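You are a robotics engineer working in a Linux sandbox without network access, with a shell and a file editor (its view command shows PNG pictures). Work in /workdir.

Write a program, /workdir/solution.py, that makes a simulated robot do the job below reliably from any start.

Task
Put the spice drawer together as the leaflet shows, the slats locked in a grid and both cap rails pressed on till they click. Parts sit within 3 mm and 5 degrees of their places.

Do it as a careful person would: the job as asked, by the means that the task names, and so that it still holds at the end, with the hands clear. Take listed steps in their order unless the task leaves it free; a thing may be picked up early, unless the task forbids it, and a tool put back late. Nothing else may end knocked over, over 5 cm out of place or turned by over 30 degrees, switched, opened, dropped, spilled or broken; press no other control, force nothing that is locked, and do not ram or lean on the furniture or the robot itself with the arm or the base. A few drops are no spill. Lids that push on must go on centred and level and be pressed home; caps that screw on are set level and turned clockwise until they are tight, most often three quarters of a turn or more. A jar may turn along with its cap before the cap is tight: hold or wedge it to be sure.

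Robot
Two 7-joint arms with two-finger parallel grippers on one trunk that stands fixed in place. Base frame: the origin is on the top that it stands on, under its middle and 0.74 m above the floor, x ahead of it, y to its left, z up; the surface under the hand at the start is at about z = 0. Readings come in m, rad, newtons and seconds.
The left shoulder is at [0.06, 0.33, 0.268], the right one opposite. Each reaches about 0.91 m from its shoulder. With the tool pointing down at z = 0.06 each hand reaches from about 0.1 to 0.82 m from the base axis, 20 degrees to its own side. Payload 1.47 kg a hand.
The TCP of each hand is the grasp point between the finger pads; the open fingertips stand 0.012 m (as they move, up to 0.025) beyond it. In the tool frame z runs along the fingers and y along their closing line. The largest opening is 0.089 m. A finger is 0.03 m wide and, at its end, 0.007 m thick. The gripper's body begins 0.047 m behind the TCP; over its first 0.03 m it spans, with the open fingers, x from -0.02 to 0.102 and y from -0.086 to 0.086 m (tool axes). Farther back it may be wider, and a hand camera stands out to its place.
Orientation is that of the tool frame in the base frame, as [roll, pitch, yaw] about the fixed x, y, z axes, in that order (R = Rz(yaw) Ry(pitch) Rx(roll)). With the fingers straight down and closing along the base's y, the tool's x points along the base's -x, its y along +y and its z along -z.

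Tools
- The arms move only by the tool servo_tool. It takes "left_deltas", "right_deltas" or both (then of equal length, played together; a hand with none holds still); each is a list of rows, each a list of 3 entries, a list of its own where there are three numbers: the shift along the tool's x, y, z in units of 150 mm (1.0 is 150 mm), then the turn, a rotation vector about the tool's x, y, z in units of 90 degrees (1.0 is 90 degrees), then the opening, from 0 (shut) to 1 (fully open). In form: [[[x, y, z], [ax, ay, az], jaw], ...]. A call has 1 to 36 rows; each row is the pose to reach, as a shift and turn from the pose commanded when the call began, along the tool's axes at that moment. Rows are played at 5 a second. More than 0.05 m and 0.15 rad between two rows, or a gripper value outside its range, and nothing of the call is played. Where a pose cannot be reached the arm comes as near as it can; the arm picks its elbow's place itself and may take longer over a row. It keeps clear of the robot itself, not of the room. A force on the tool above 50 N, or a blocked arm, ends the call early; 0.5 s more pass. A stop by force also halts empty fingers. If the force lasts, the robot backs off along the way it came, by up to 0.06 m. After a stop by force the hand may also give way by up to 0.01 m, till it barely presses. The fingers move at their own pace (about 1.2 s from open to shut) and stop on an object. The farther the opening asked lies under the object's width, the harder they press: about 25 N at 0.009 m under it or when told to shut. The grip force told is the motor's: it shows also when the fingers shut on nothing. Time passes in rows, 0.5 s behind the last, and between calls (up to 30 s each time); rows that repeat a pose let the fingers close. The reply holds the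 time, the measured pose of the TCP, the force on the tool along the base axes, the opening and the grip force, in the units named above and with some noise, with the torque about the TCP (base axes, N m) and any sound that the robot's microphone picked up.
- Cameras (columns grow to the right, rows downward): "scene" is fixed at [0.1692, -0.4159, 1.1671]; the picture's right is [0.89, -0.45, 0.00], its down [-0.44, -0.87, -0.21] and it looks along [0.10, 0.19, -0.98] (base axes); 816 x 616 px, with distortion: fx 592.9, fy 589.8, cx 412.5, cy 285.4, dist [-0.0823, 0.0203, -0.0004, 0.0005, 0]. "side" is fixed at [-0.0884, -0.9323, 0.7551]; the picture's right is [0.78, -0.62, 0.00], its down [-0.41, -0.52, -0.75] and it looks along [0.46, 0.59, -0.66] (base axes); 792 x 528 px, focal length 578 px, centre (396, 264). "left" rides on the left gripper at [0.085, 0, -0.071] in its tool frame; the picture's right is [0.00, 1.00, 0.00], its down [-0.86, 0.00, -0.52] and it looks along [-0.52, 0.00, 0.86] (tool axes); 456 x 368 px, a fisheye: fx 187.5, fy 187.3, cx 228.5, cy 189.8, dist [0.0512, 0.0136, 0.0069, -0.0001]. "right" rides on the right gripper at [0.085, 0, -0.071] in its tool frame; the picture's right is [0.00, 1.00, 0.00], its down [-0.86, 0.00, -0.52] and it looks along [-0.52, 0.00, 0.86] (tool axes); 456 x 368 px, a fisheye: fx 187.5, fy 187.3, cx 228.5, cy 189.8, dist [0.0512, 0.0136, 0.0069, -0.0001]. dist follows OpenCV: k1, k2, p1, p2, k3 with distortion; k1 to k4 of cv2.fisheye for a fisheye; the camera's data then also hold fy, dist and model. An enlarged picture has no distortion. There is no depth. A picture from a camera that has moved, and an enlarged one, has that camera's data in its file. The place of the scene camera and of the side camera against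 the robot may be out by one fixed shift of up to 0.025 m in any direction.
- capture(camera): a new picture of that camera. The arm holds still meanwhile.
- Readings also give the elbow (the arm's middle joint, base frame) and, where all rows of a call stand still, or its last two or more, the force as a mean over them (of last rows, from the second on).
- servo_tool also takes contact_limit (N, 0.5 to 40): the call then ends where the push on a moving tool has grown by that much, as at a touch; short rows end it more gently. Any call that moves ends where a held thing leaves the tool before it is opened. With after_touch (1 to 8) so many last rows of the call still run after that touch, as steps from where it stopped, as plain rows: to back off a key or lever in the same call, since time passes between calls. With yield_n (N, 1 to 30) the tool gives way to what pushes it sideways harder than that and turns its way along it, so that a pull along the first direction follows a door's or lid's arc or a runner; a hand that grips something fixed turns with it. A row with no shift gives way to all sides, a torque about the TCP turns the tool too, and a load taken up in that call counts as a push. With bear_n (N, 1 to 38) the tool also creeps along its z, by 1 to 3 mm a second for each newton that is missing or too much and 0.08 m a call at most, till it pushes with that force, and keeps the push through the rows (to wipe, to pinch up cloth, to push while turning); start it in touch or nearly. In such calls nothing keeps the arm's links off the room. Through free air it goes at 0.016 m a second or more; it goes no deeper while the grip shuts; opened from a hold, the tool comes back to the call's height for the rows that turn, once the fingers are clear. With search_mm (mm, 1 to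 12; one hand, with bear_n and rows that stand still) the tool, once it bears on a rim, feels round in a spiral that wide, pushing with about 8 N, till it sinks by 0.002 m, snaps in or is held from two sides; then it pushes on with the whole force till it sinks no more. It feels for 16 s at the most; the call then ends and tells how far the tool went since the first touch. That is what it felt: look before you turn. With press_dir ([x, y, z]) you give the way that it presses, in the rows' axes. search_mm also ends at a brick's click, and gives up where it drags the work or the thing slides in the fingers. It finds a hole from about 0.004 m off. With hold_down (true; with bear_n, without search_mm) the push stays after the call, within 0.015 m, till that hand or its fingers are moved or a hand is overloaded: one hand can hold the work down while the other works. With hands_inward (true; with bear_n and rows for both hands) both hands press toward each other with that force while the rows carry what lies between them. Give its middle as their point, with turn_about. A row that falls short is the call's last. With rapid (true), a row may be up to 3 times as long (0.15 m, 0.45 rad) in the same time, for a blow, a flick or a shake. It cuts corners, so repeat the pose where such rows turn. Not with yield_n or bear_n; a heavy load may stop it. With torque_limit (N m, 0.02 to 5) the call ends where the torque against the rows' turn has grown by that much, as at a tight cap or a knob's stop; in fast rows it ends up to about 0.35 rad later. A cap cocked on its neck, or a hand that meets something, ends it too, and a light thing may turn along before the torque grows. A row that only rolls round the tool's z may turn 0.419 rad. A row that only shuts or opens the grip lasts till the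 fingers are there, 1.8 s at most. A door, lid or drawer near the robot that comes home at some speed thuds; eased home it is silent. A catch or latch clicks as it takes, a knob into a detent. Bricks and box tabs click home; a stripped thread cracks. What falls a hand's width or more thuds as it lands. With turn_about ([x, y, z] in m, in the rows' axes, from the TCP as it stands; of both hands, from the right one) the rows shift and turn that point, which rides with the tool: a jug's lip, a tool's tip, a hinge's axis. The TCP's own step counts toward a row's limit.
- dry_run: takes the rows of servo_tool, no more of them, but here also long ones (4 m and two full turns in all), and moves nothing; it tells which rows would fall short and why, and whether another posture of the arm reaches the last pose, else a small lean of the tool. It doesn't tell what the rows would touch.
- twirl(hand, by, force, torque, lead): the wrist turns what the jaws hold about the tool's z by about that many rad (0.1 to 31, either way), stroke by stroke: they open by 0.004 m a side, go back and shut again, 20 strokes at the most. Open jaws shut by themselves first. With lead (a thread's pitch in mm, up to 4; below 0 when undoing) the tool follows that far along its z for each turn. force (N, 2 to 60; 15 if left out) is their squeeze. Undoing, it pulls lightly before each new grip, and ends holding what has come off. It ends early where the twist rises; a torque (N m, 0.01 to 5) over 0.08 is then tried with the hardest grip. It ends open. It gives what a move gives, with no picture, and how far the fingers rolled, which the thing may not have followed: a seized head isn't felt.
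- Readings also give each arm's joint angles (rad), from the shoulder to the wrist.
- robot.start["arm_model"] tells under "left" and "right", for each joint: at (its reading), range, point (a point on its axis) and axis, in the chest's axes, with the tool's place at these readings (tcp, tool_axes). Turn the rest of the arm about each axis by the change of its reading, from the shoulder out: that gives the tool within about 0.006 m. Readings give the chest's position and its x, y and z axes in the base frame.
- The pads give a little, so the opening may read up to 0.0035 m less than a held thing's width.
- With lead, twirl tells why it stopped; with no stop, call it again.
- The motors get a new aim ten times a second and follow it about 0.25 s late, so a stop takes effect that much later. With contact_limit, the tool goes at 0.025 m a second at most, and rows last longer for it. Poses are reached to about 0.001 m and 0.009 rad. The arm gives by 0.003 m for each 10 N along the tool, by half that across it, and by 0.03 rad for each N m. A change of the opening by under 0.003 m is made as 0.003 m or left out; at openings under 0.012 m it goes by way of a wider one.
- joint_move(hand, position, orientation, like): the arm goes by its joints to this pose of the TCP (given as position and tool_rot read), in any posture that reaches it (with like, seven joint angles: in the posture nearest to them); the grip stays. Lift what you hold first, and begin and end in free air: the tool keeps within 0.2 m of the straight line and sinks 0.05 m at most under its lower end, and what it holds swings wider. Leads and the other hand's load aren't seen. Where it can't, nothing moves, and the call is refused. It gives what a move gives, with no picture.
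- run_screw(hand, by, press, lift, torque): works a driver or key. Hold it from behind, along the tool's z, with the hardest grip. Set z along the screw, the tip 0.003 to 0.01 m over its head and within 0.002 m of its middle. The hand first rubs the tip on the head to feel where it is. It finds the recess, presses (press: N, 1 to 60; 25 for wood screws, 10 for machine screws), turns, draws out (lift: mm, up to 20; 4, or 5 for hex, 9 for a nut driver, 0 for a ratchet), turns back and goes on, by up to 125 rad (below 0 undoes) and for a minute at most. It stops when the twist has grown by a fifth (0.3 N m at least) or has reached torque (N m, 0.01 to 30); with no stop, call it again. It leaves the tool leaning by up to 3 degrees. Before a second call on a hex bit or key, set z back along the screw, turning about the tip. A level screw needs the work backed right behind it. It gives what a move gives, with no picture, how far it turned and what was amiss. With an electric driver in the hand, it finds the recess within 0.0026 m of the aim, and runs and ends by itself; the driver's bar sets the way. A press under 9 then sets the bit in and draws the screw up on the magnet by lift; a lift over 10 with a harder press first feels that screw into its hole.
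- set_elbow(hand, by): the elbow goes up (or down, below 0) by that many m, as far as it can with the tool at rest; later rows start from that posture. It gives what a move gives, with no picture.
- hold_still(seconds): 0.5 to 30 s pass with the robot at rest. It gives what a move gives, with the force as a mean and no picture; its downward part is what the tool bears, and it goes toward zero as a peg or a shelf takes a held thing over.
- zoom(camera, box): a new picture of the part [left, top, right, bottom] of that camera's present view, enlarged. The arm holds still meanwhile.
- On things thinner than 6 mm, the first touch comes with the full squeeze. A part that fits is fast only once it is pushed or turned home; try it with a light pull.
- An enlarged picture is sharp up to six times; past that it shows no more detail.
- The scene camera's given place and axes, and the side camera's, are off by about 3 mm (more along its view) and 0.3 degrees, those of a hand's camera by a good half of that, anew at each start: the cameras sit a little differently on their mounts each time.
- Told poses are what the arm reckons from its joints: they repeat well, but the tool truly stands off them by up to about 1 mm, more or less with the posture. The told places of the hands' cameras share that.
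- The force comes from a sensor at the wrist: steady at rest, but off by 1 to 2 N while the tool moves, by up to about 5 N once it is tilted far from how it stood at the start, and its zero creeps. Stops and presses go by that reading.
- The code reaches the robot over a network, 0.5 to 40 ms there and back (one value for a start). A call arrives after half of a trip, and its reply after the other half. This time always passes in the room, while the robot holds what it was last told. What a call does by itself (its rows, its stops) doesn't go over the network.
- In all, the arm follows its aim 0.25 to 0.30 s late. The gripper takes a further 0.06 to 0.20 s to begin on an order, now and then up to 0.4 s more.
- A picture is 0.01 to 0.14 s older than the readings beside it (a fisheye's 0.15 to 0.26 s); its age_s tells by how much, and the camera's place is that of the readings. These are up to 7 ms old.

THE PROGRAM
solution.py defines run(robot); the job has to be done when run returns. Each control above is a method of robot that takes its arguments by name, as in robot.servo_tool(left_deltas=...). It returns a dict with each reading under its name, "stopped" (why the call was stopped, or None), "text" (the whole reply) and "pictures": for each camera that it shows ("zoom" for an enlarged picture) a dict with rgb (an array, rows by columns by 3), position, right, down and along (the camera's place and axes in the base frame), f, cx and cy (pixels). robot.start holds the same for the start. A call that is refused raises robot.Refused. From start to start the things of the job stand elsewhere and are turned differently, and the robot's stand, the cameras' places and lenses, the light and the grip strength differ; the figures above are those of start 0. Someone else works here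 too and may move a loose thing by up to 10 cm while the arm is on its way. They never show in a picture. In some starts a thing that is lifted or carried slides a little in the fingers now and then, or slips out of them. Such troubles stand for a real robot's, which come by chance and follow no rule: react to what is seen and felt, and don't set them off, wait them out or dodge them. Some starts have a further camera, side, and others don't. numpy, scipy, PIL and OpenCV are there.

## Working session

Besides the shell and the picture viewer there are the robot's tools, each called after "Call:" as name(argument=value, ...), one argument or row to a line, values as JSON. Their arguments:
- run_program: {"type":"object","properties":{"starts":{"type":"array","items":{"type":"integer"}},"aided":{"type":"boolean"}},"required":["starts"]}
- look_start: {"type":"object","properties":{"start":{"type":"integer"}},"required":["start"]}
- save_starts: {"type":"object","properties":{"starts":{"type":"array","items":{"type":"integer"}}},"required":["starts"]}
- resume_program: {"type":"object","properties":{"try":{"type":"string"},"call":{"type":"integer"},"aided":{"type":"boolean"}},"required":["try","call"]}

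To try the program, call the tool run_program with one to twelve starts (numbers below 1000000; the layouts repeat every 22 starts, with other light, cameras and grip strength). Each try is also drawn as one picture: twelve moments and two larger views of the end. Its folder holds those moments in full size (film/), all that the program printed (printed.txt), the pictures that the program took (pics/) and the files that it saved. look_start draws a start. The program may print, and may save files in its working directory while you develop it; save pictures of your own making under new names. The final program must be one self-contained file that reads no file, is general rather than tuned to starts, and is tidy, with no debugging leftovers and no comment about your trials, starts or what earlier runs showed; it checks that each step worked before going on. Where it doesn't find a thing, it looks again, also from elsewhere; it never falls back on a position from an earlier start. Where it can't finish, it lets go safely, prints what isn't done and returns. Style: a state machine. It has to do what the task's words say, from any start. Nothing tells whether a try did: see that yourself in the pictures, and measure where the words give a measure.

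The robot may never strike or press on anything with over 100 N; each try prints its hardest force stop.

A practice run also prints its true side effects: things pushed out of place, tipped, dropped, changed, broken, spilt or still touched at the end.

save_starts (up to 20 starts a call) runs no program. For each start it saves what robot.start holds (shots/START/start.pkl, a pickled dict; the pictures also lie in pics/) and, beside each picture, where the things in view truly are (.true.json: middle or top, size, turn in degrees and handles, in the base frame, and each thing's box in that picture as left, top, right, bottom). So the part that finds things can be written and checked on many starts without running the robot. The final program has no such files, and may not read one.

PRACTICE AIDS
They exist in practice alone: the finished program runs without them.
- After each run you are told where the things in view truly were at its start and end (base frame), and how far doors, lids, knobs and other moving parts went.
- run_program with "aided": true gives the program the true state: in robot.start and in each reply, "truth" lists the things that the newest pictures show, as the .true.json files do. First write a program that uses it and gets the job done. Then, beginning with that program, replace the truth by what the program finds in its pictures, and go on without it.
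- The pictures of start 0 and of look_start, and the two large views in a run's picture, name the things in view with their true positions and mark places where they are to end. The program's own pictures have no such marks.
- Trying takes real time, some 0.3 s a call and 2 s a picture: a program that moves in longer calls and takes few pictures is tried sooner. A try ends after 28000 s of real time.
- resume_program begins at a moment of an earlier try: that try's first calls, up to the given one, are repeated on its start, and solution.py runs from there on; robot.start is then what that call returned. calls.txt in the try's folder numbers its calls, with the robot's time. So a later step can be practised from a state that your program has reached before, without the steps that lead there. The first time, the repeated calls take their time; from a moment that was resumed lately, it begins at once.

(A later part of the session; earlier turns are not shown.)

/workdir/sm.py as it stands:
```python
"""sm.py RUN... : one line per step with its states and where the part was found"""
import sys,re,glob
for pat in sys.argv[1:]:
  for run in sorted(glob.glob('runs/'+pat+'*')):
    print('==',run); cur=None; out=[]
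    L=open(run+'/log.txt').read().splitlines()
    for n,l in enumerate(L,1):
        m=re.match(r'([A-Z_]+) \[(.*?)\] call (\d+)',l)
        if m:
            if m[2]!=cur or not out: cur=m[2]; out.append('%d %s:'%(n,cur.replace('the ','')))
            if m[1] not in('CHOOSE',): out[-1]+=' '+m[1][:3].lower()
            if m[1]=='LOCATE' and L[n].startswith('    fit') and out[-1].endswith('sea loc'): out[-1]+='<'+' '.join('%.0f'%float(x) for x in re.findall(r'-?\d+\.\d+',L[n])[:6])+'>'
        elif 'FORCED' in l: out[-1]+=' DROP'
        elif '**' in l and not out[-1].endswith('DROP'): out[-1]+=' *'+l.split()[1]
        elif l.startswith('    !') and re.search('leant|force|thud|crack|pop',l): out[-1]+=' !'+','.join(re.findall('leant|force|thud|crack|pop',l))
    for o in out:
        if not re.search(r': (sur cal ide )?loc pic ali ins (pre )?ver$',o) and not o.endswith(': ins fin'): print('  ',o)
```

```bash
cd /workdir; python sm.py 042 | cut -c1-260
```

```text
== runs/042_start37
   1 back panel: sur cal ide loc pic ali ali ins ver
   84 front: loc pic ali ins ali ins ver
   218 far long slat: loc pic ali ins ali ins ver
== runs/042_start38
   1 back panel: sur cal ide sur ide sur ide loc pic ali ins ver
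   301 left short slat: loc pic ali *Dropped sea sea loc<348 -32 2 -54 -0 0> pic ali ins ver
   448 left cap rail: loc pic *Dropped sea loc<334 248 1 0 -1 177> pic res loc pic *Dropped sea loc<360 283 9 -80 0 179> pic loc pic ali ins ali ins pre ver
== runs/042_start39
   221 near long slat: loc sea loc<329 -433 6 0 0 0> sea loc<329 -433 6 0 0 0> sea loc<329 -433 6 0 0 0> sea loc<329 -433 6 0 0 0> pic ali ins ver
== runs/042_start40
   1 back panel: sur cal ide loc pic *Dropped sea loc<330 25 5 -0 0 -180> pic ali ins ver
== runs/042_start41
== runs/042_start42
== runs/042_start43
   1 back panel: sur cal ide loc pic ali ins ali ins ali ins ali ali ins ali ins ver
   163 front: loc pic ali ins ali ins ver
== runs/042_start44
```

```bash
cd /workdir && awk '/^CHOOSE/{exit} {print}' runs/042_start38/log.txt | cut -c1-170 | grep -v "sup 0\.[012]" | head -120
```

```text
SURVEY [the back panel] call 0 t=0 cpu=0
    fit frame v0-13 (314.5 -179.3 1.8 | -0.36 0.28 -179.85) step [ 0.5 -0.2 -1.2 -6.3  4.8  2.1] sup 0.57 end 0.57 n 4398 ev 977
    fit frame v0-13 (314.5 -179.7 2.2 | -0.12 0.35 -179.84) step [-0.  -0.1  0.4 -2.1  1.3  0.1] sup 0.57 end 0.56 n 4390 ev 948
CALIBRATE [the back panel] call 35 t=73 cpu=8
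    mounts ['(-0.1 -2.6 4.5 | 0.17 -0.01 -0.16)', '(0.5 0.5 0.9 | -0.00 -0.11 0.08)'] (314.6 -180.0 0.0 | 0.00 0.00 0.10)
IDENTIFY [the back panel] call 54 t=130 cpu=9
    fit leaflet v0-13 (511.7 -96.3 3.7 | -29.54 0.06 -89.88) step [ 0.6 -1.   0.2 -5.5 -1.4  4.6] sup 0.74 end 0.73 n 1253 ev 488
    fit front v0-13 (330.3 -476.4 4.5 | -0.03 -0.03 0.16) step [ 0.6 -0.4 -0.5 -0.4 -0.5  3.6] sup 0.65 end 0.58 n 4272 ev 1265
    fit front v0-13 (330.3 -476.3 4.5 | -0.00 -0.04 0.16) step [ 0.  -0.  -0.  -0.  -0.2 -0. ] sup 0.65 end 0.58 n 4252 ev 1271
    fit back panel v0-13 (327.4 25.2 5.2 | -0.19 0.12 179.98) step [-0.3  0.1  0.2 -3.4  2.   0.1] sup 0.59 end 0.58 n 2722 ev 650
    fit back panel v0-13 (327.4 25.0 5.1 | -0.02 0.11 179.99) step [ 0.  -0.1 -0.1 -0.4 -0.1  0.1] sup 0.59 end 0.58 n 2722 ev 647
    fit long slat v0-13 (329.8 -433.6 4.4 | -0.62 0.11 0.10) step [ -0.1   0.4   1.4 -10.9   2.    4.1] sup 0.65 end 0.55 n 2090 ev 626
    fit long slat v0-13 (329.9 -433.1 4.5 | -0.03 0.08 0.10) step [ 0.  -0.1  0.1 -0.6 -0.6 -0.1] sup 0.64 end 0.54 n 2093 ev 604
    fit long slat v0-13 (294.7 173.3 5.3 | 0.17 -0.03 -179.88) step [ 1.2 -0.9 -0.7  3.  -0.5 -0.7] sup 0.38 end 0.34 n 2209 ev 77
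    fit long slat v0-13 (294.7 173.3 5.2 | 0.17 -0.02 -179.88) step [ 1.5  0.  -0.   0.   0.2  0.1] sup 0.39 end 0.34 n 2209 ev 78
    fit long slat v0-13 (364.2 125.8 5.6 | 0.12 -0.01 -179.90) step [ 2.2  0.7 -0.4  2.1 -0.2 -9.5] sup 0.38 end 0.32 n 2205 ev 64
    fit long slat v0-13 (364.2 125.8 5.6 | 0.12 -0.02 -179.91) step [ 1.5  0.  -0.  -0.1 -0.1 -0.1] sup 0.38 end 0.32 n 2204 ev 64
    fit long slat v0-13 (295.1 125.7 5.6 | 0.12 0.03 -179.87) step [ 4.4  0.1 -0.4  2.2  0.5 -8.9] sup 0.36 end 0.30 n 2289 ev 30
    fit long slat v0-13 (364.2 125.8 5.6 | 0.13 -0.02 -179.92) step [ 1.1  0.  -0.   0.1 -0.8 -0.8] sup 0.38 end 0.32 n 2204 ev 64
    fit long slat v0-13 (364.4 173.5 5.2 | 0.14 -0.02 -179.87) step [ 2.4 -0.8 -0.8  2.4 -0.3 -0.5] sup 0.40 end 0.36 n 2149 ev 104
    fit long slat v0-13 (294.8 173.3 5.3 | 0.17 -0.03 -179.88) step [ 2.4 -0.   0.   0.5 -0.1 -0.2] sup 0.38 end 0.34 n 2209 ev 77
    fit cap rail v0-13 (333.1 249.7 -0.1 | -0.32 0.10 176.68) step [-1.   0.1 -3.1 -5.7  1.7 -0.3] sup 0.64 end 0.81 n 1353 ev 386
    fit cap rail v0-13 (333.1 249.6 -0.2 | -0.00 0.12 176.67) step [-0.  -0.  -0.1 -0.   0.3 -0.1] sup 0.63 end 0.80 n 1354 ev 385
    fit cap rail v0-13 (333.0 189.1 11.6 | 0.29 0.06 -179.95) step [-0.8 -1.  10.6  5.1  1.  -1.3] sup 0.34 end 0.18 n 1564 ev -19
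    fit cap rail v0-13 (327.1 188.9 11.9 | 0.58 0.05 -179.96) step [ 1.5  0.1  0.3  5.1 -0.1 -0.2] sup 0.33 end 0.16 n 1564 ev -26
    fit cap rail v0-13 (327.0 189.1 11.7 | 0.26 0.07 -179.96) step [ 1.3 -0.9 10.7  4.5  1.2 -1.5] sup 0.33 end 0.16 n 1564 ev -28
    fit cap rail v0-13 (332.8 189.0 11.8 | 0.53 0.04 -179.94) step [-1.4  0.1  0.2  4.8 -0.5  0.4] sup 0.34 end 0.17 n 1564 ev -22
    fit cap rail v0-13 (325.0 189.1 11.5 | 0.28 0.12 -179.99) step [-0.6 -1.  10.5  4.9  2.2 -1.9] sup 0.33 end 0.15 n 1564 ev -30
    fit cap rail v0-13 (327.4 189.0 11.8 | 0.60 0.04 -179.95) step [ 2.   0.1  0.2  5.5 -1.5  0.8] sup 0.33 end 0.16 n 1564 ev -24
    fit cap rail v0-13 (311.4 127.1 4.6 | 0.05 -0.05 -179.94) step [ 5.6 -2.4  1.6  0.9 -0.8  0.4] sup 0.30 end 0.24 n 1695 ev -91
    fit short slat v0-13 (329.4 77.6 4.8 | 0.05 -0.03 0.08) step [ 1.4  0.9 -1.2  0.9 -0.5 -0.7] sup 0.59 end 0.60 n 1801 ev 437
    fit short slat v0-13 (329.4 77.6 4.8 | 0.00 -0.03 0.08) step [ 0.   0.  -0.   0.  -0.  -0.1] sup 0.59 end 0.59 n 1803 ev 436
    fit short slat v0-13 (329.2 125.8 5.6 | 0.07 -0.02 -179.92) step [ 1.7  0.6 -0.4  1.3 -0.3  4.5] sup 0.56 end 0.64 n 1864 ev 393
    fit short slat v0-13 (329.2 125.8 5.6 | 0.08 -0.01 -179.91) step [ 0.   0.  -0.   0.1  0.1  0.1] sup 0.56 end 0.64 n 1864 ev 393
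    fit short slat v0-13 (329.2 173.4 5.3 | 0.14 0.00 -179.87) step [ 1.2 -0.8 -0.7  2.5 -0.  -9.6] sup 0.56 end 0.64 n 1866 ev 394
    fit short slat v0-13 (329.2 173.4 5.3 | 0.14 -0.01 -179.88) step [ 0.   0.  -0.  -0.  -0.2 -0.2] sup 0.56 end 0.64 n 1866 ev 394
    fit short slat v0-13 (329.2 173.4 5.2 | 0.13 -0.01 -179.88) step [-1.8 -0.9 -0.8  2.2 -0.1 -0.6] sup 0.56 end 0.64 n 1866 ev 396
    fit short slat v0-13 (329.2 173.4 5.3 | 0.14 -0.01 -179.88) step [-0.  -0.   0.   0.2 -0.1 -0. ] sup 0.56 end 0.64 n 1866 ev 393
    fit short slat v0-13 (329.2 125.8 5.6 | -0.06 0.01 0.09) step [ 0.1 -2.2 -3.4 -1.1  0.1 -1. ] sup 0.56 end 0.64 n 1863 ev 393
    fit short slat v0-13 (329.2 125.8 5.6 | -0.08 0.01 0.09) step [-0.  -0.  -0.  -0.2  0.1 -0.1] sup 0.56 end 0.64 n 1864 ev 394
    fit short slat v0-13 (329.2 125.8 5.6 | 0.07 -0.02 -179.92) step [ 1.7  0.6 -0.4  1.3 -0.3  4.5] sup 0.56 end 0.64 n 1864 ev 393
    fit short slat v0-13 (329.2 125.8 5.6 | 0.08 -0.01 -179.91) step [ 0.   0.  -0.   0.1  0.1  0.1] sup 0.56 end 0.64 n 1864 ev 393
    fit short slat v0-13 (329.2 173.4 5.3 | 0.14 0.00 -179.87) step [ 1.2 -0.8 -0.7  2.5 -0.  -9.6] sup 0.56 end 0.64 n 1866 ev 394
    fit short slat v0-13 (329.2 173.4 5.3 | 0.14 -0.01 -179.88) step [ 0.   0.  -0.  -0.  -0.2 -0.2] sup 0.56 end 0.64 n 1866 ev 394
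    fit short slat v0-13 (329.2 173.4 5.2 | 0.13 -0.01 -179.88) step [-1.8 -0.9 -0.8  2.2 -0.1 -0.6] sup 0.56 end 0.64 n 1866 ev 396
    fit short slat v0-13 (329.2 173.4 5.3 | 0.14 -0.01 -179.88) step [-0.  -0.   0.   0.2 -0.1 -0. ] sup 0.56 end 0.64 n 1866 ev 393
    fit short slat v0-13 (329.2 125.8 5.6 | -0.06 0.01 0.09) step [ 0.1 -2.2 -3.4 -1.1  0.1 -1. ] sup 0.56 end 0.64 n 1863 ev 393
    fit short slat v0-13 (329.2 125.8 5.6 | -0.08 0.01 0.09) step [-0.  -0.  -0.  -0.2  0.1 -0.1] sup 0.56 end 0.64 n 1864 ev 394
    fit long slat v0-13 (329.9 -385.2 3.9 | -0.18 0.30 -179.77) step [-0.3  1.5  9.9 -3.2  5.2 -8.8] sup 0.62 end 0.63 n 2059 ev 556
    fit long slat v0-13 (329.7 -385.1 4.5 | -0.01 -0.01 -179.92) step [ 0.1 -0.3  0.6 -0.2 -5.4 -2.7] sup 0.66 end 0.63 n 2062 ev 643
    fit cap rail v0-13 (333.0 189.1 11.6 | 0.29 0.06 -179.95) step [-0.8 -1.  10.6  5.1  1.  -1.3] sup 0.34 end 0.18 n 1564 ev -19
    fit cap rail v0-13 (327.1 188.9 11.9 | 0.58 0.05 -179.96) step [ 1.5  0.1  0.3  5.1 -0.1 -0.2] sup 0.33 end 0.16 n 1564 ev -26
    fit cap rail v0-13 (327.0 189.1 11.7 | 0.26 0.07 -179.96) step [ 1.3 -0.9 10.7  4.5  1.2 -1.5] sup 0.33 end 0.16 n 1564 ev -28
    fit cap rail v0-13 (332.8 189.0 11.8 | 0.53 0.04 -179.94) step [-1.4  0.1  0.2  4.8 -0.5  0.4] sup 0.34 end 0.17 n 1564 ev -22
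    fit cap rail v0-13 (325.0 189.1 11.5 | 0.28 0.12 -179.99) step [-0.6 -1.  10.5  4.9  2.2 -1.9] sup 0.33 end 0.15 n 1564 ev -30
    fit cap rail v0-13 (327.4 189.0 11.8 | 0.60 0.04 -179.95) step [ 2.   0.1  0.2  5.5 -1.5  0.8] sup 0.33 end 0.16 n 1564 ev -24
    fit cap rail v0-13 (314.2 -577.2 7.0 | 1.21 0.41 -179.04) step [-0.3  2.2 -3.  21.2  7.1  0.2] sup 0.56 end 0.16 n 717 ev 148
    fit cap rail v0-13 (310.4 -577.5 6.2 | 2.38 0.91 -178.98) step [-0.6  0.1 -0.8 20.3  8.8  0.7] sup 0.57 end 0.11 n 717 ev 160
    fit cap rail v0-13 (368.2 419.8 -14.0 | -0.09 0.28 0.24) step [  2.6  -0.1 -12.   -1.5   4.9  -9.2] sup 0.31 end 0.13 n 1376 ev -53
    fit cap rail v0-13 (309.1 -577.3 7.0 | 1.16 0.48 -179.08) step [ 0.8  2.2 -3.  20.3  8.3 -0.5] sup 0.55 end 0.14 n 717 ev 146
    fit cap rail v0-13 (312.2 -577.5 6.2 | 2.33 0.93 -178.99) step [-1.6  0.1 -0.8 20.3  7.9  1.3] sup 0.57 end 0.15 n 717 ev 161
    fit cap rail v0-13 (394.6 419.7 -13.9 | -0.18 0.34 0.23) step [ -2.3  -0.5 -11.9  -3.1   5.9  -9.5] sup 0.30 end 0.17 n 1373 ev -63
    fit cap rail v0-13 (369.7 419.8 -14.0 | -0.09 0.28 0.24) step [  0.2  -0.1 -12.   -1.5   4.9  -9.3] sup 0.31 end 0.15 n 1373 ev -51
    fit cap rail v0-13 (315.8 419.6 -13.4 | -0.11 0.10 -0.14) step [ -2.7  -3.4 -11.4  -1.9   1.7  13.5] sup 0.33 end 0.23 n 1358 ev -31
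    fit cap rail v0-13 (302.8 -577.4 7.0 | 1.18 0.45 -179.08) step [ 3.2  2.2 -3.  20.6  7.8 -0.5] sup 0.56 end 0.20 n 717 ev 148
    fit cap rail v0-13 (314.1 -577.5 6.2 | 2.36 0.87 -178.98) step [-0.9  0.1 -0.8 20.5  7.4  1.5] sup 0.58 end 0.17 n 717 ev 162
    fit cap rail v0-13 (314.5 -577.3 6.8 | -1.23 -0.43 0.94) step [ -0.1  -0.3  -2.2 -21.5  -7.6   1.9] sup 0.56 end 0.16 n 717 ev 148
    fit cap rail v0-13 (314.0 -577.5 6.2 | -2.40 -0.85 1.02) step [  1.   -0.1  -0.6 -20.4  -7.4   1.1] sup 0.58 end 0.17 n 717 ev 162
    fit cap rail v0-13 (308.9 -577.3 6.8 | -1.19 -0.45 0.90) step [ -1.6  -0.3  -2.2 -20.7  -7.8   1.1] sup 0.55 end 0.13 n 717 ev 146
    fit cap rail v0-13 (314.2 -577.5 6.2 | -2.36 -0.87 1.02) step [  0.7  -0.1  -0.6 -20.4  -7.4   1.9] sup 0.58 end 0.17 n 717 ev 162
    fit short slat v0-13 (329.2 125.8 5.6 | 0.07 -0.02 -179.92) step [ 1.7  0.6 -0.4  1.3 -0.3  4.5] sup 0.56 end 0.64 n 1864 ev 393
    fit short slat v0-13 (329.2 125.8 5.6 | 0.08 -0.01 -179.91) step [ 0.   0.  -0.   0.1  0.1  0.1] sup 0.56 end 0.64 n 1864 ev 393
    fit short slat v0-13 (329.2 173.4 5.3 | 0.14 0.00 -179.87) step [ 1.2 -0.8 -0.7  2.5 -0.  -9.6] sup 0.56 end 0.64 n 1866 ev 394
    fit short slat v0-13 (329.2 173.4 5.3 | 0.14 -0.01 -179.88) step [ 0.   0.  -0.  -0.  -0.2 -0.2] sup 0.56 end 0.64 n 1866 ev 394
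    fit short slat v0-13 (329.2 173.4 5.2 | 0.13 -0.01 -179.88) step [-1.8 -0.9 -0.8  2.2 -0.1 -0.6] sup 0.56 end 0.64 n 1866 ev 396
    fit short slat v0-13 (329.2 173.4 5.3 | 0.14 -0.01 -179.88) step [-0.  -0.   0.   0.2 -0.1 -0. ] sup 0.56 end 0.64 n 1866 ev 393
    fit short slat v0-13 (329.2 125.8 5.6 | -0.06 0.01 0.09) step [ 0.1 -2.2 -3.4 -1.1  0.1 -1. ] sup 0.56 end 0.64 n 1863 ev 393
    fit short slat v0-13 (329.2 125.8 5.6 | -0.08 0.01 0.09) step [-0.  -0.  -0.  -0.2  0.1 -0.1] sup 0.56 end 0.64 n 1864 ev 394
    fit short slat v0-13 (329.2 125.8 5.6 | -0.06 -0.01 0.11) step [ -1.2   0.3   2.6  -1.1  -0.2 -21.1] sup 0.56 end 0.64 n 1865 ev 395
    fit short slat v0-13 (329.2 125.8 5.6 | -0.08 0.01 0.09) step [-0.   0.   0.  -0.2  0.4 -0.4] sup 0.56 end 0.64 n 1864 ev 394
    fit short slat v0-13 (328.3 164.6 -6.5 | 0.21 -0.03 -0.02) step [-1.1  1.5 -3.5  3.6 -0.5 -1.9] sup 0.32 end 0.31 n 1872 ev -58
    fit short slat v0-13 (262.6 125.6 5.6 | 0.16 0.11 -179.82) step [ 0.7 -0.2 -0.4  2.8  1.9 -8.1] sup 0.37 end 0.37 n 1900 ev 31
    fit short slat v0-13 (329.2 125.8 5.6 | 0.08 -0.00 -179.91) step [ 2.   0.  -0.1 -1.3 -2.  -1.5] sup 0.56 end 0.64 n 1864 ev 394
    fit short slat v0-13 (394.3 173.6 5.2 | 0.05 -0.07 -179.86) step [ 6.8 -0.2 -0.8  0.9 -1.3 -9.4] sup 0.39 end 0.40 n 1852 ev 75
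    fit short slat v0-13 (329.2 173.4 5.2 | 0.13 -0.00 -179.88) step [-0.6  0.  -0.1  1.4  1.2 -0.3] sup 0.56 end 0.64 n 1866 ev 395
    fit short slat v0-13 (394.2 173.6 5.3 | 0.04 -0.06 -179.88) step [ 0.9 -0.9 -0.7  0.7 -1.1 -0.6] sup 0.39 end 0.40 n 1853 ev 77
    fit short slat v0-13 (329.2 173.4 5.2 | 0.13 -0.00 -179.87) step [-0.7  0.  -0.1  1.6  1.1  0. ] sup 0.56 end 0.64 n 1866 ev 395
    fit short slat v0-13 (262.6 173.3 5.2 | 0.13 0.08 -179.90) step [ 1.2 -0.9 -0.8  2.3  1.3 -1. ] sup 0.38 end 0.40 n 1890 ev 61
    fit short slat v0-13 (329.2 173.4 5.3 | 0.14 -0.01 -179.88) step [ 1.9 -0.  -0.1  0.1 -1.4  0.3] sup 0.56 end 0.64 n 1866 ev 393
    fit short slat v0-13 (279.3 -795.8 -3.0 | 0.47 0.13 0.76) step [-0.9 -2.7 -3.   8.2  2.3  1.2] sup 0.34 end 0.25 n 1463 ev -19
    fit short slat v0-13 (279.2 -796.3 -3.6 | 0.81 0.22 0.78) step [-0.1 -0.7 -0.6  6.   1.5  0.3] sup 0.34 end 0.25 n 1472 ev -19
    fit short slat v0-13 (279.6 -795.8 -3.0 | 0.46 0.11 0.79) step [-4.4 -2.7 -3.   8.   1.9  1.7] sup 0.34 end 0.25 n 1459 ev -19
    fit short slat v0-13 (279.2 -796.3 -3.6 | 0.83 0.19 0.80) step [-0.3 -0.7 -0.6  6.5  1.4  0.1] sup 0.34 end 0.25 n 1467 ev -19
    fit short slat v0-13 (329.2 173.5 5.3 | 0.01 -0.01 -179.88) step [-0.   0.   0.   0.1 -0.1 -0.1] sup 0.56 end 0.64 n 1866 ev 391
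    fit short slat v0-13 (329.2 125.8 5.6 | 0.07 -0.02 -179.92) step [ 1.7  0.6 -0.4  1.3 -0.3  4.5] sup 0.56 end 0.64 n 1864 ev 393
    fit short slat v0-13 (329.2 125.8 5.6 | 0.08 -0.01 -179.91) step [ 0.   0.  -0.   0.1  0.1  0.1] sup 0.56 end 0.64 n 1864 ev 393
    fit short slat v0-13 (329.2 125.8 5.6 | 0.07 -0.00 -179.90) step [-2.2  0.4 -0.4  1.2 -0.1 -9.5] sup 0.56 end 0.64 n 1865 ev 395
    fit short slat v0-13 (329.2 125.8 5.6 | 0.08 -0.01 -179.91) step [-0.  -0.   0.   0.1 -0.1 -0.2] sup 0.56 end 0.64 n 1864 ev 394
    fit short slat v0-13 (329.2 125.8 5.6 | 0.07 0.00 -179.90) step [ 5.7  0.4 -0.4  1.2  0.  -9.4] sup 0.56 end 0.64 n 1864 ev 394
    fit short slat v0-13 (329.2 125.8 5.6 | 0.08 -0.01 -179.91) step [ 0.  -0.   0.   0.1 -0.2 -0.2] sup 0.56 end 0.64 n 1864 ev 394
    fit short slat v0-13 (329.2 125.8 5.6 | -0.06 0.01 0.09) step [ 0.1 -2.2 -3.4 -1.1  0.1 -1. ] sup 0.56 end 0.64 n 1863 ev 393
    fit short slat v0-13 (329.2 125.8 5.6 | -0.08 0.01 0.09) step [-0.  -0.  -0.  -0.2  0.1 -0.1] sup 0.56 end 0.64 n 1864 ev 394
    fit short slat v0-13 (329.2 125.8 5.6 | -0.06 -0.01 0.11) step [ -1.2   0.3   2.6  -1.1  -0.2 -21.1] sup 0.56 end 0.64 n 1865 ev 395
    fit short slat v0-13 (329.2 125.8 5.6 | -0.08 0.01 0.09) step [-0.   0.   0.  -0.2  0.4 -0.4] sup 0.56 end 0.64 n 1864 ev 394
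    fit short slat v0-13 (329.2 125.8 5.7 | -0.08 0.02 0.08) step [-3.  -2.  -3.3 -1.4  0.4  1.9] sup 0.56 end 0.64 n 1863 ev 392
    fit short slat v0-13 (329.2 125.8 5.6 | -0.08 0.01 0.09) step [-0.  -0.  -0.   0.  -0.1  0.1] sup 0.56 end 0.64 n 1864 ev 394
    fit short slat v0-13 (262.6 125.6 5.6 | 0.16 0.11 -179.82) step [ 0.7 -0.2 -0.4  2.8  1.9 -8.1] sup 0.37 end 0.37 n 1900 ev 31
    fit short slat v0-13 (329.2 125.8 5.6 | 0.08 -0.00 -179.91) step [ 2.   0.  -0.1 -1.3 -2.  -1.5] sup 0.56 end 0.64 n 1864 ev 394
    fit short slat v0-13 (279.3 -795.8 -3.0 | 0.47 0.13 0.76) step [-0.9 -2.7 -3.   8.2  2.3  1.2] sup 0.34 end 0.25 n 1463 ev -19
    fit short slat v0-13 (279.2 -796.3 -3.6 | 0.81 0.22 0.78) step [-0.1 -0.7 -0.6  6.   1.5  0.3] sup 0.34 end 0.25 n 1472 ev -19
    fit short slat v0-13 (279.6 -795.8 -3.0 | 0.46 0.11 0.79) step [-4.4 -2.7 -3.   8.   1.9  1.7] sup 0.34 end 0.25 n 1459 ev -19
    fit short slat v0-13 (279.2 -796.3 -3.6 | 0.83 0.19 0.80) step [-0.3 -0.7 -0.6  6.5  1.4  0.1] sup 0.34 end 0.25 n 1467 ev -19
    fit short slat v0-13 (290.8 -795.5 -2.9 | 0.41 0.19 0.73) step [ 3.  -2.5 -2.9  7.2  3.3  0.7] sup 0.33 end 0.24 n 1484 ev -35
    fit short slat v0-13 (226.0 -795.6 -2.3 | -0.03 0.38 -0.18) step [-1.7 -5.  -2.3 -0.6  6.7 13.9] sup 0.35 end 0.26 n 1374 ev 2
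    fit short slat v0-13 (278.8 -796.3 -3.5 | 0.37 0.61 0.24) step [-0.8 -0.7 -0.9  6.9  4.   7.3] sup 0.33 end 0.25 n 1470 ev -24
    fit short slat v0-13 (225.7 -795.7 -2.3 | 0.10 0.41 -0.20) step [ 1.9 -5.1 -2.3  1.6  7.2 13.6] sup 0.35 end 0.26 n 1369 ev 7
    fit short slat v0-13 (278.8 -796.3 -3.6 | 0.47 0.64 0.23) step [-0.5 -0.6 -0.9  6.5  4.   7.4] sup 0.33 end 0.25 n 1467 ev -23
    fit short slat v0-13 (329.2 125.8 5.6 | -0.01 0.00 0.09) step [-0.  -0.   0.  -0.1  0.3 -0.4] sup 0.56 end 0.64 n 1863 ev 393
    fit batten v0-13 (330.1 -590.9 0.1 | -0.63 -0.02 0.19) step [ -1.2   0.2  -5.9 -10.9  -0.4   1.2] sup 0.77 end 0.65 n 581 ev 242
    fit batten v0-13 (330.1 -590.8 -0.3 | -0.00 -0.05 0.19) step [-0.1 -0.1 -0.5 -0.1 -0.4  0. ] sup 0.77 end 0.65 n 581 ev 243
```

```bash
cd /workdir && grep -n -E "^[A-Z]" runs/042_start38/log.txt | head -12; awk '/^CHOOSE/{exit} {print}' runs/042_start38/log.txt | grep -n -E "^[A-Z]|cap rail.* -5[4-7][0-9]\.[0-9] " | cut -c1-170 | tail -42; awk '/^CHOOSE \[the right cap/{p=1} p{print}' runs/042_start38/log.txt | head -12 | cut -c1-170; ls runs | grep start16
```

```text
1:SURVEY [the back panel] call 0 t=0 cpu=0
4:CALIBRATE [the back panel] call 35 t=73 cpu=8
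6:IDENTIFY [the back panel] call 54 t=130 cpu=9
145:SURVEY [the back panel] call 54 t=130 cpu=61
146:IDENTIFY [the back panel] call 88 t=229 cpu=62
183:SURVEY [the back panel] call 88 t=229 cpu=78
184:IDENTIFY [the back panel] call 121 t=308 cpu=78
191:CHOOSE [the back panel] call 121 t=308 cpu=95
192:LOCATE [the back panel] call 121 t=308 cpu=95
194:PICK [the back panel] call 126 t=340 cpu=96
196:ALIGN [the back panel] call 132 t=350 cpu=96
199:INSERT [the back panel] call 135 t=355 cpu=97
1:SURVEY [the back panel] call 0 t=0 cpu=0
4:CALIBRATE [the back panel] call 35 t=73 cpu=8
6:IDENTIFY [the back panel] call 54 t=130 cpu=9
57:    fit cap rail v0-13 (314.2 -577.2 7.0 | 1.21 0.41 -179.04) step [-0.3  2.2 -3.  21.2  7.1  0.2] sup 0.56 end 0.16 n 717 ev 148
58:    fit cap rail v0-13 (310.4 -577.5 6.2 | 2.38 0.91 -178.98) step [-0.6  0.1 -0.8 20.3  8.8  0.7] sup 0.57 end 0.11 n 717 ev 160
60:    fit cap rail v0-13 (309.1 -577.3 7.0 | 1.16 0.48 -179.08) step [ 0.8  2.2 -3.  20.3  8.3 -0.5] sup 0.55 end 0.14 n 717 ev 146
61:    fit cap rail v0-13 (312.2 -577.5 6.2 | 2.33 0.93 -178.99) step [-1.6  0.1 -0.8 20.3  7.9  1.3] sup 0.57 end 0.15 n 717 ev 161
65:    fit cap rail v0-13 (302.8 -577.4 7.0 | 1.18 0.45 -179.08) step [ 3.2  2.2 -3.  20.6  7.8 -0.5] sup 0.56 end 0.20 n 717 ev 148
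66:    fit cap rail v0-13 (314.1 -577.5 6.2 | 2.36 0.87 -178.98) step [-0.9  0.1 -0.8 20.5  7.4  1.5] sup 0.58 end 0.17 n 717 ev 162
67:    fit cap rail v0-13 (314.5 -577.3 6.8 | -1.23 -0.43 0.94) step [ -0.1  -0.3  -2.2 -21.5  -7.6   1.9] sup 0.56 end 0.16 n 717 ev 148
68:    fit cap rail v0-13 (314.0 -577.5 6.2 | -2.40 -0.85 1.02) step [  1.   -0.1  -0.6 -20.4  -7.4   1.1] sup 0.58 end 0.17 n 717 ev 162
69:    fit cap rail v0-13 (308.9 -577.3 6.8 | -1.19 -0.45 0.90) step [ -1.6  -0.3  -2.2 -20.7  -7.8   1.1] sup 0.55 end 0.13 n 717 ev 146
70:    fit cap rail v0-13 (314.2 -577.5 6.2 | -2.36 -0.87 1.02) step [  0.7  -0.1  -0.6 -20.4  -7.4   1.9] sup 0.58 end 0.17 n 717 ev 162
145:SURVEY [the back panel] call 54 t=130 cpu=61
146:IDENTIFY [the back panel] call 88 t=229 cpu=62
183:SURVEY [the back panel] call 88 t=229 cpu=78
184:IDENTIFY [the back panel] call 121 t=308 cpu=78
185:    fit cap rail v36-49 (309.1 -557.8 12.8 | 169.29 -1.03 1.42) step [ -0.2   1.3   3.5 -39.1  -2.4  -7.4] sup 0.45 end 0.39 n 1293 ev 133
186:    fit cap rail v36-49 (308.6 -557.9 12.0 | 168.58 -0.81 1.37) step [  1.    0.1   0.8 -12.4  -3.9   0. ] sup 0.44 end 0.34 n 1284 ev 120
187:    fit cap rail v36-49 (310.1 -568.4 5.3 | -99.95 -0.88 1.36) step [ 0.6  2.3 -2.  13.3  0.5  2.7] sup 0.55 end 0.73 n 879 ev 175
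188:    fit cap rail v36-49 (310.1 -560.8 -2.3 | -11.68 -0.81 1.41) step [  0.6  -0.1  -1.4 -16.9   3.7   0.6] sup 0.69 end 0.74 n 639 ev 214
189:    fit cap rail v36-49 (309.7 -550.2 4.5 | 75.47 -0.75 1.29) step [  0.6   0.7  -2.  -66.6  -1.1  -5.2] sup 0.58 end 0.64 n 761 ev 172
190:    fit cap rail v36-49 (310.1 -557.5 -0.7 | 0.00 -0.63 1.34) step [ 0.1  0.5  1.8 -0.   3.2 -1.3] sup 0.67 end 0.74 n 643 ev 203
CHOOSE [the right cap rail] call 436 t=894 cpu=129
LOCATE [the right cap rail] call 436 t=894 cpu=129
    fit cap rail v100-100 (311.8 -557.6 1.1 | 0.00 -0.64 1.19) step [ 1.7 -0.1 -0.2  0.  -0.3 -2.5] sup 0.89 end 0.58 n 128 ev 69
PICK [the right cap rail] call 439 t=901 cpu=130
    grasp right q 0 along 10 open 24 w 18.1 (10.0 0.0 24.3 | 180.00 0.00 -0.00)
ALIGN [the right cap rail] call 446 t=912 cpu=131
    fit frame v101-102 (314.8 -180.3 -0.0 | -0.00 -0.00 0.06) step [-0.3 -0.3 -0.  -0.  -0.  -0.6] sup 0.62 end 0.49 n 365 ev 99
    fit cap rail v101-101 (314.7 -290.3 113.4 | -0.08 0.75 -0.18) step [-0.5  0.6 -6.5  0.2 12.3 -0.2] sup 0.89 end 0.92 n 79 ev 42
    fit cap rail v101-101 (314.9 -290.3 127.3 | 179.93 0.80 -0.20) step [-0.  -0.   0.1  0.1 -0.9  0.4] sup 0.31 end 0.09 n 255 ev -9
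INSERT [the right cap rail] call 449 t=917 cpu=131
      feel False (315.0 -317.9 113.1 | -0.08 0.12 -0.12) [-0.1   0.   -1.2   0.   -0.02 -0.02]
      feel False (314.9 -318.2 105.9 | -0.08 0.12 -0.12) [-0.1   0.   -1.1   0.   -0.02 -0.02]
010_start16
012_start16
028_start16
```

```bash
cd /workdir && awk '/^CHOOSE \[the near long/{p=1} /^PICK \[the near long/{exit} p{print}' runs/042_start39/log.txt | cut -c1-170 | head -60; cat dev.py
```

```text
CHOOSE [the near long slat] call 273 t=526 cpu=60
LOCATE [the near long slat] call 273 t=526 cpu=60
    fit long slat v52-52 (329.1 -433.0 5.4 | -0.01 0.07 0.09) step [-0.2 -0.4 -0.   0.  -0.1  2.6] sup 0.75 end 0.26 n 146 ev 58
SEARCH [the near long slat] call 276 t=532 cpu=60
    fit frame v53-59 (314.4 -180.3 -0.0 | -0.00 -0.00 -0.02) step [ 0.1  0.  -0.  -0.  -0.  -0.2] sup 0.61 end 0.54 n 1785 ev 465
    fit cap rail v53-59 (300.5 296.9 0.5 | -2.53 -0.26 -162.93) step [ -0.5   0.3   0.1 -44.1  -1.3  -0.7] sup 0.56 end 0.39 n 320 ev 67
    fit cap rail v53-59 (399.0 -645.2 -2.2 | -0.24 0.08 -5.28) step [-0.3 -0.3 -2.7 -4.1 -2.6  0.6] sup 0.70 end 0.78 n 1388 ev 492
    fit long slat v53-59 (280.1 -180.0 5.1 | 1.36 0.13 89.72) step [ 0.3  0.1 -2.9 23.8  2.3 -4.5] sup 0.30 end 0.21 n 860 ev -42
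    fit long slat v53-59 (328.8 -432.9 5.8 | 0.07 0.16 -0.02) step [-0.5 -0.3  0.4  1.4  1.4  0.6] sup 0.66 end 0.60 n 1609 ev 499
    fit long slat v53-59 (329.3 -433.0 59.9 | -179.92 0.21 -0.03) step [ 0.2  0.  -0.1  0.1 -0.8  0.2] sup 0.57 end 0.37 n 1832 ev 395
    fit long slat v53-59 (328.8 -432.9 5.8 | 0.00 0.16 -0.02) step [-0.   0.   0.   0.1  0.1 -0. ] sup 0.66 end 0.60 n 1610 ev 499
      misfit [398.5  -1.8]
LOCATE [the near long slat] call 296 t=564 cpu=70
    fit long slat v60-60 (328.8 -433.2 5.8 | 0.00 0.16 0.09) step [ 0.  -0.2 -0.   0.  -0.   1.9] sup 0.74 end 0.24 n 146 ev 57
SEARCH [the near long slat] call 299 t=582 cpu=70
    fit frame v61-67 (314.3 -180.1 0.0 | -0.00 0.00 0.01) step [-0.   0.2  0.  -0.   0.   0.6] sup 0.63 end 0.56 n 1746 ev 490
    fit cap rail v61-67 (300.8 297.0 0.5 | -2.37 -0.20 -162.88) step [ -0.8   0.3   0.1 -41.3  -0.2   0.2] sup 0.58 end 0.41 n 343 ev 78
    fit cap rail v61-67 (399.0 -645.0 -2.2 | -0.37 0.12 -5.29) step [-0.2 -0.1 -2.7 -6.4 -1.8  0.4] sup 0.70 end 0.74 n 1387 ev 483
    fit long slat v61-67 (280.2 -179.7 5.0 | 1.46 0.27 89.91) step [ 0.4 -0.1 -3.  25.5  4.6 -1.9] sup 0.29 end 0.18 n 868 ev -51
    fit long slat v61-67 (329.0 -432.7 5.8 | 0.04 0.14 -0.03) step [-0.3 -0.1  0.3  0.8  1.2  0.4] sup 0.66 end 0.61 n 1609 ev 495
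    fit long slat v61-67 (329.4 -432.7 59.9 | -179.94 0.18 -0.04) step [ 0.2  0.  -0.1  0.4 -0.6  0.1] sup 0.56 end 0.36 n 1833 ev 377
    fit long slat v61-67 (329.0 -432.7 5.8 | 0.00 0.15 -0.03) step [-0.   0.   0.   0.   0.1  0. ] sup 0.66 end 0.61 n 1609 ev 495
      misfit [398.4  -1.8]
LOCATE [the near long slat] call 319 t=615 cpu=80
    fit long slat v68-68 (329.0 -433.1 5.9 | 0.00 0.15 0.05) step [-0.  -0.4  0.   0.   0.   1.3] sup 0.77 end 0.26 n 146 ev 61
SEARCH [the near long slat] call 322 t=633 cpu=81
    fit frame v69-75 (314.5 -179.9 0.0 | -0.00 0.00 -0.02) step [ 0.2  0.1  0.  -0.   0.  -0.6] sup 0.62 end 0.54 n 1789 ev 479
    fit cap rail v69-75 (300.1 296.8 0.5 | -2.55 -0.24 -162.94) step [ -0.    0.3   0.1 -44.4  -0.9  -0.9] sup 0.57 end 0.44 n 330 ev 73
    fit cap rail v69-75 (399.1 -644.7 -1.9 | -0.02 0.13 -5.31) step [-0.2  0.2 -2.4 -0.3 -1.6  0.1] sup 0.70 end 0.77 n 1389 ev 483
    fit long slat v69-75 (279.6 -179.3 5.5 | 2.13 -0.72 89.64) step [  0.3   0.4  -2.6  37.2 -12.8  -5.7] sup 0.30 end 0.21 n 871 ev -42
    fit long slat v69-75 (329.1 -432.6 6.0 | 0.04 0.17 -0.01) step [-0.2  0.   0.5  0.9  1.7  0.7] sup 0.66 end 0.62 n 1609 ev 507
    fit long slat v69-75 (329.4 -432.6 60.0 | -179.94 0.21 -0.02) step [ 0.1  0.  -0.   0.4 -0.5  0.1] sup 0.56 end 0.37 n 1836 ev 393
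    fit long slat v69-75 (329.1 -432.6 6.0 | 0.00 0.18 -0.01) step [-0.   0.   0.   0.   0.1 -0. ] sup 0.67 end 0.62 n 1609 ev 507
      misfit [430.1  -1.6]
LOCATE [the near long slat] call 342 t=665 cpu=91
    fit long slat v76-76 (329.0 -433.1 6.0 | 0.00 0.18 0.08) step [-0.  -0.5  0.   0.   0.   1.7] sup 0.78 end 0.29 n 146 ev 63
SEARCH [the near long slat] call 345 t=683 cpu=91
    fit frame v77-83 (314.3 -180.1 0.0 | -0.00 0.00 -0.02) step [-0.2 -0.2  0.  -0.   0.   0. ] sup 0.63 end 0.57 n 1730 ev 488
    fit cap rail v77-83 (300.3 296.9 0.3 | -2.49 -0.20 -162.91) step [ -0.3   0.3  -0.1 -43.4  -0.2  -0.3] sup 0.60 end 0.51 n 327 ev 82
    fit cap rail v77-83 (399.1 -645.1 -2.2 | -0.39 0.11 -5.30) step [-0.2 -0.2 -2.7 -6.7 -2.   0.3] sup 0.70 end 0.73 n 1386 ev 483
    fit long slat v77-83 (281.0 -178.2 5.6 | 0.70 -0.05 89.73) step [ 1.9 -0.5 -2.4 12.2 -0.8 -4.3] sup 0.29 end 0.14 n 845 ev -50
    fit long slat v77-83 (328.8 -432.8 5.9 | 0.06 0.16 -0.03) step [-0.5 -0.2  0.4  1.2  1.5  0.5] sup 0.66 end 0.60 n 1610 ev 492
    fit long slat v77-83 (329.4 -432.8 59.9 | -179.92 0.20 -0.03) step [ 0.4  0.  -0.   0.4 -0.6  0.1] sup 0.56 end 0.36 n 1835 ev 379
    fit long slat v77-83 (328.8 -432.8 5.9 | 0.00 0.16 -0.03) step [-0.   0.   0.   0.   0.1 -0. ] sup 0.66 end 0.60 n 1611 ev 493
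      misfit [398.5  -1.7]
LOCATE [the near long slat] call 365 t=716 cpu=101
    fit long slat v84-84 (329.0 -433.0 5.9 | 0.00 0.16 0.07) step [ 0.3 -0.2  0.  -0.  -0.   1.8] sup 0.77 end 0.32 n 146 ev 61
"""dev harness: loads src/*.py into this module"""
import glob, pickle, sys, time, json, os
exec(compile(''.join(open(f).read() for f in sorted(glob.glob('/workdir/src/*.py'))), '/workdir/_all.py', 'exec'))
open('/workdir/_all.py','w').write(''.join(open(f).read() for f in sorted(glob.glob('/workdir/src/*.py'))))
from view import tile
np.set_printoptions(precision=4, suppress=True, linewidth=170)
class FakeArm:
    def __init__(s, name): s.name=name; s.mount=np.eye(4)
def mkview(d, arms):
    v=View.__new__(View); v.arm=arms[d['arm']]; v.told=d['told']; v.focal=d['focal']; v.centre=d['centre']; v.rgb=d['rgb']
    v.image=d['rgb'].astype(np.float32); v.size=np.array(v.image.shape[1::-1]); v.gripper=d['gripper']; v.tag=d.get('tag'); return v
def loadviews(path):
    arms={n:FakeArm(n) for n in ('left','right')}
    return [mkview(d,arms) for d in pickle.load(open(path,'rb'))], arms
def draw(v, things, others=(), s=2, gain=1.4, label='', crop=None):
    im=v.image[:,:,::-1]
    im=(255*(im/255.)**(1/gain)).astype(np.uint8)
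    im=cv2.resize(im,None,fx=s,fy=s,interpolation=cv2.INTER_CUBIC)
    cols=[(0,255,0),(255,255,0),(0,0,255),(255,0,255),(0,255,255),(255,128,0)]
    for k,t in enumerate(things):
        idx=v.visible(t,[o for o in list(things)+list(others) if o is not t])
        px=(v.project(apply(t.pose,t.shape.points[idx]))[0]+0.5)*s-0.5
        for p in px: cv2.circle(im,(int(p[0]*16),int(p[1]*16)),10,cols[k%6],-1,cv2.LINE_AA,4)
    cv2.putText(im,label,(2,14),0,0.5,(0,255,0),1)
    if crop is not None: im=im[crop[1]*s:crop[3]*s,crop[0]*s:crop[2]*s]
    return im
def upright(x,y,z,yaw): return pose_of((x,y,z),(0,0,np.radians(yaw)))
def true_things(start):
    T={}
    for f in glob.glob(f'/workdir/shots/{start%22}/pics/*.true.json'):
        j=json.load(open(f)); j=j if isinstance(j,list) else j.get('things')
        for t in j: T[(t['name'],tuple(t['centre']))]=t
    return list(T.values())
def thing_from_truth(t):
    n=t['name']; c=np.array(t['centre']); yaw=t['yaw']
    sh={'drawer frame':FRAME,'drawer back panel':BACK,'spice drawer front':FRONT,'short divider slat':SHORT,'long divider slat':LONG,'cap rail':RAIL}.get(n)
    if sh is None: return None
    return sh,c,yaw
def show(p): return '(%.1f %.1f %.1f | %.2f %.2f %.2f)'%(*(p[:3,3]*1000),*Rotation.from_matrix(p[:3,:3]).as_euler('xyz',degrees=True))
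def scene_of(start):
    out=[]
    for t in true_things(start):
        r=thing_from_truth(t)
        if r is None: continue
        sh,c,yaw=r
        if sh in (FRAME,RAIL): yaw+=90
        p=upright(*c,yaw)@pose_of(-sh.middle)
        out.append(Thing(sh,p))
    out+= [Thing(BATTEN,upright(0.33,0.229,0,0)),Thing(BATTEN,upright(0.33,-0.590,0,0))]
    out+=[Thing(RACKS[t.shape],t.pose) for t in out if t.shape in RACKS and t.pose[2,3]>0.003]
    return out
SHAPES={s.name:s for s in (FRAME,BACK,FRONT,SHORT,LONG,RAIL,BATTEN,LEAFLET)}
class Run:
    """views of a run with the things and mounts as they were believed"""
        s.d=pickle.load(open(path+'/data.pkl','rb')); s.arms={n:FakeArm(n) for n in ('left','right')}
        for d in s.d: s.arms[d['arm']].mount=d['mount']
    def view(s,k): v=mkview(s.d[k],s.arms); v.n=k; return v
    def things(s,k):
        out=[]
        for name,pose,boxes in s.d[k]['things']:
            sh=SHAPES.get(name) or next(r for r in RACKS.values() if np.allclose(r.boxes,boxes))
            out.append(Thing(sh,pose))
        return out
    def tags(s,tag): return [k for k,d in enumerate(s.d) if d['tag']==tag]
def put(ims, cols=2, path='v/a.png'):
    h=max(i.shape[0] for i in ims); w=max(i.shape[1] for i in ims); rows=-(-len(ims)//cols)
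    out=np.zeros((rows*h,cols*w,3),np.uint8)
    for k,i in enumerate(ims): out[k//cols*h:k//cols*h+i.shape[0],k%cols*w:k%cols*w+i.shape[1]]=i
    cv2.imwrite(path,out)
```

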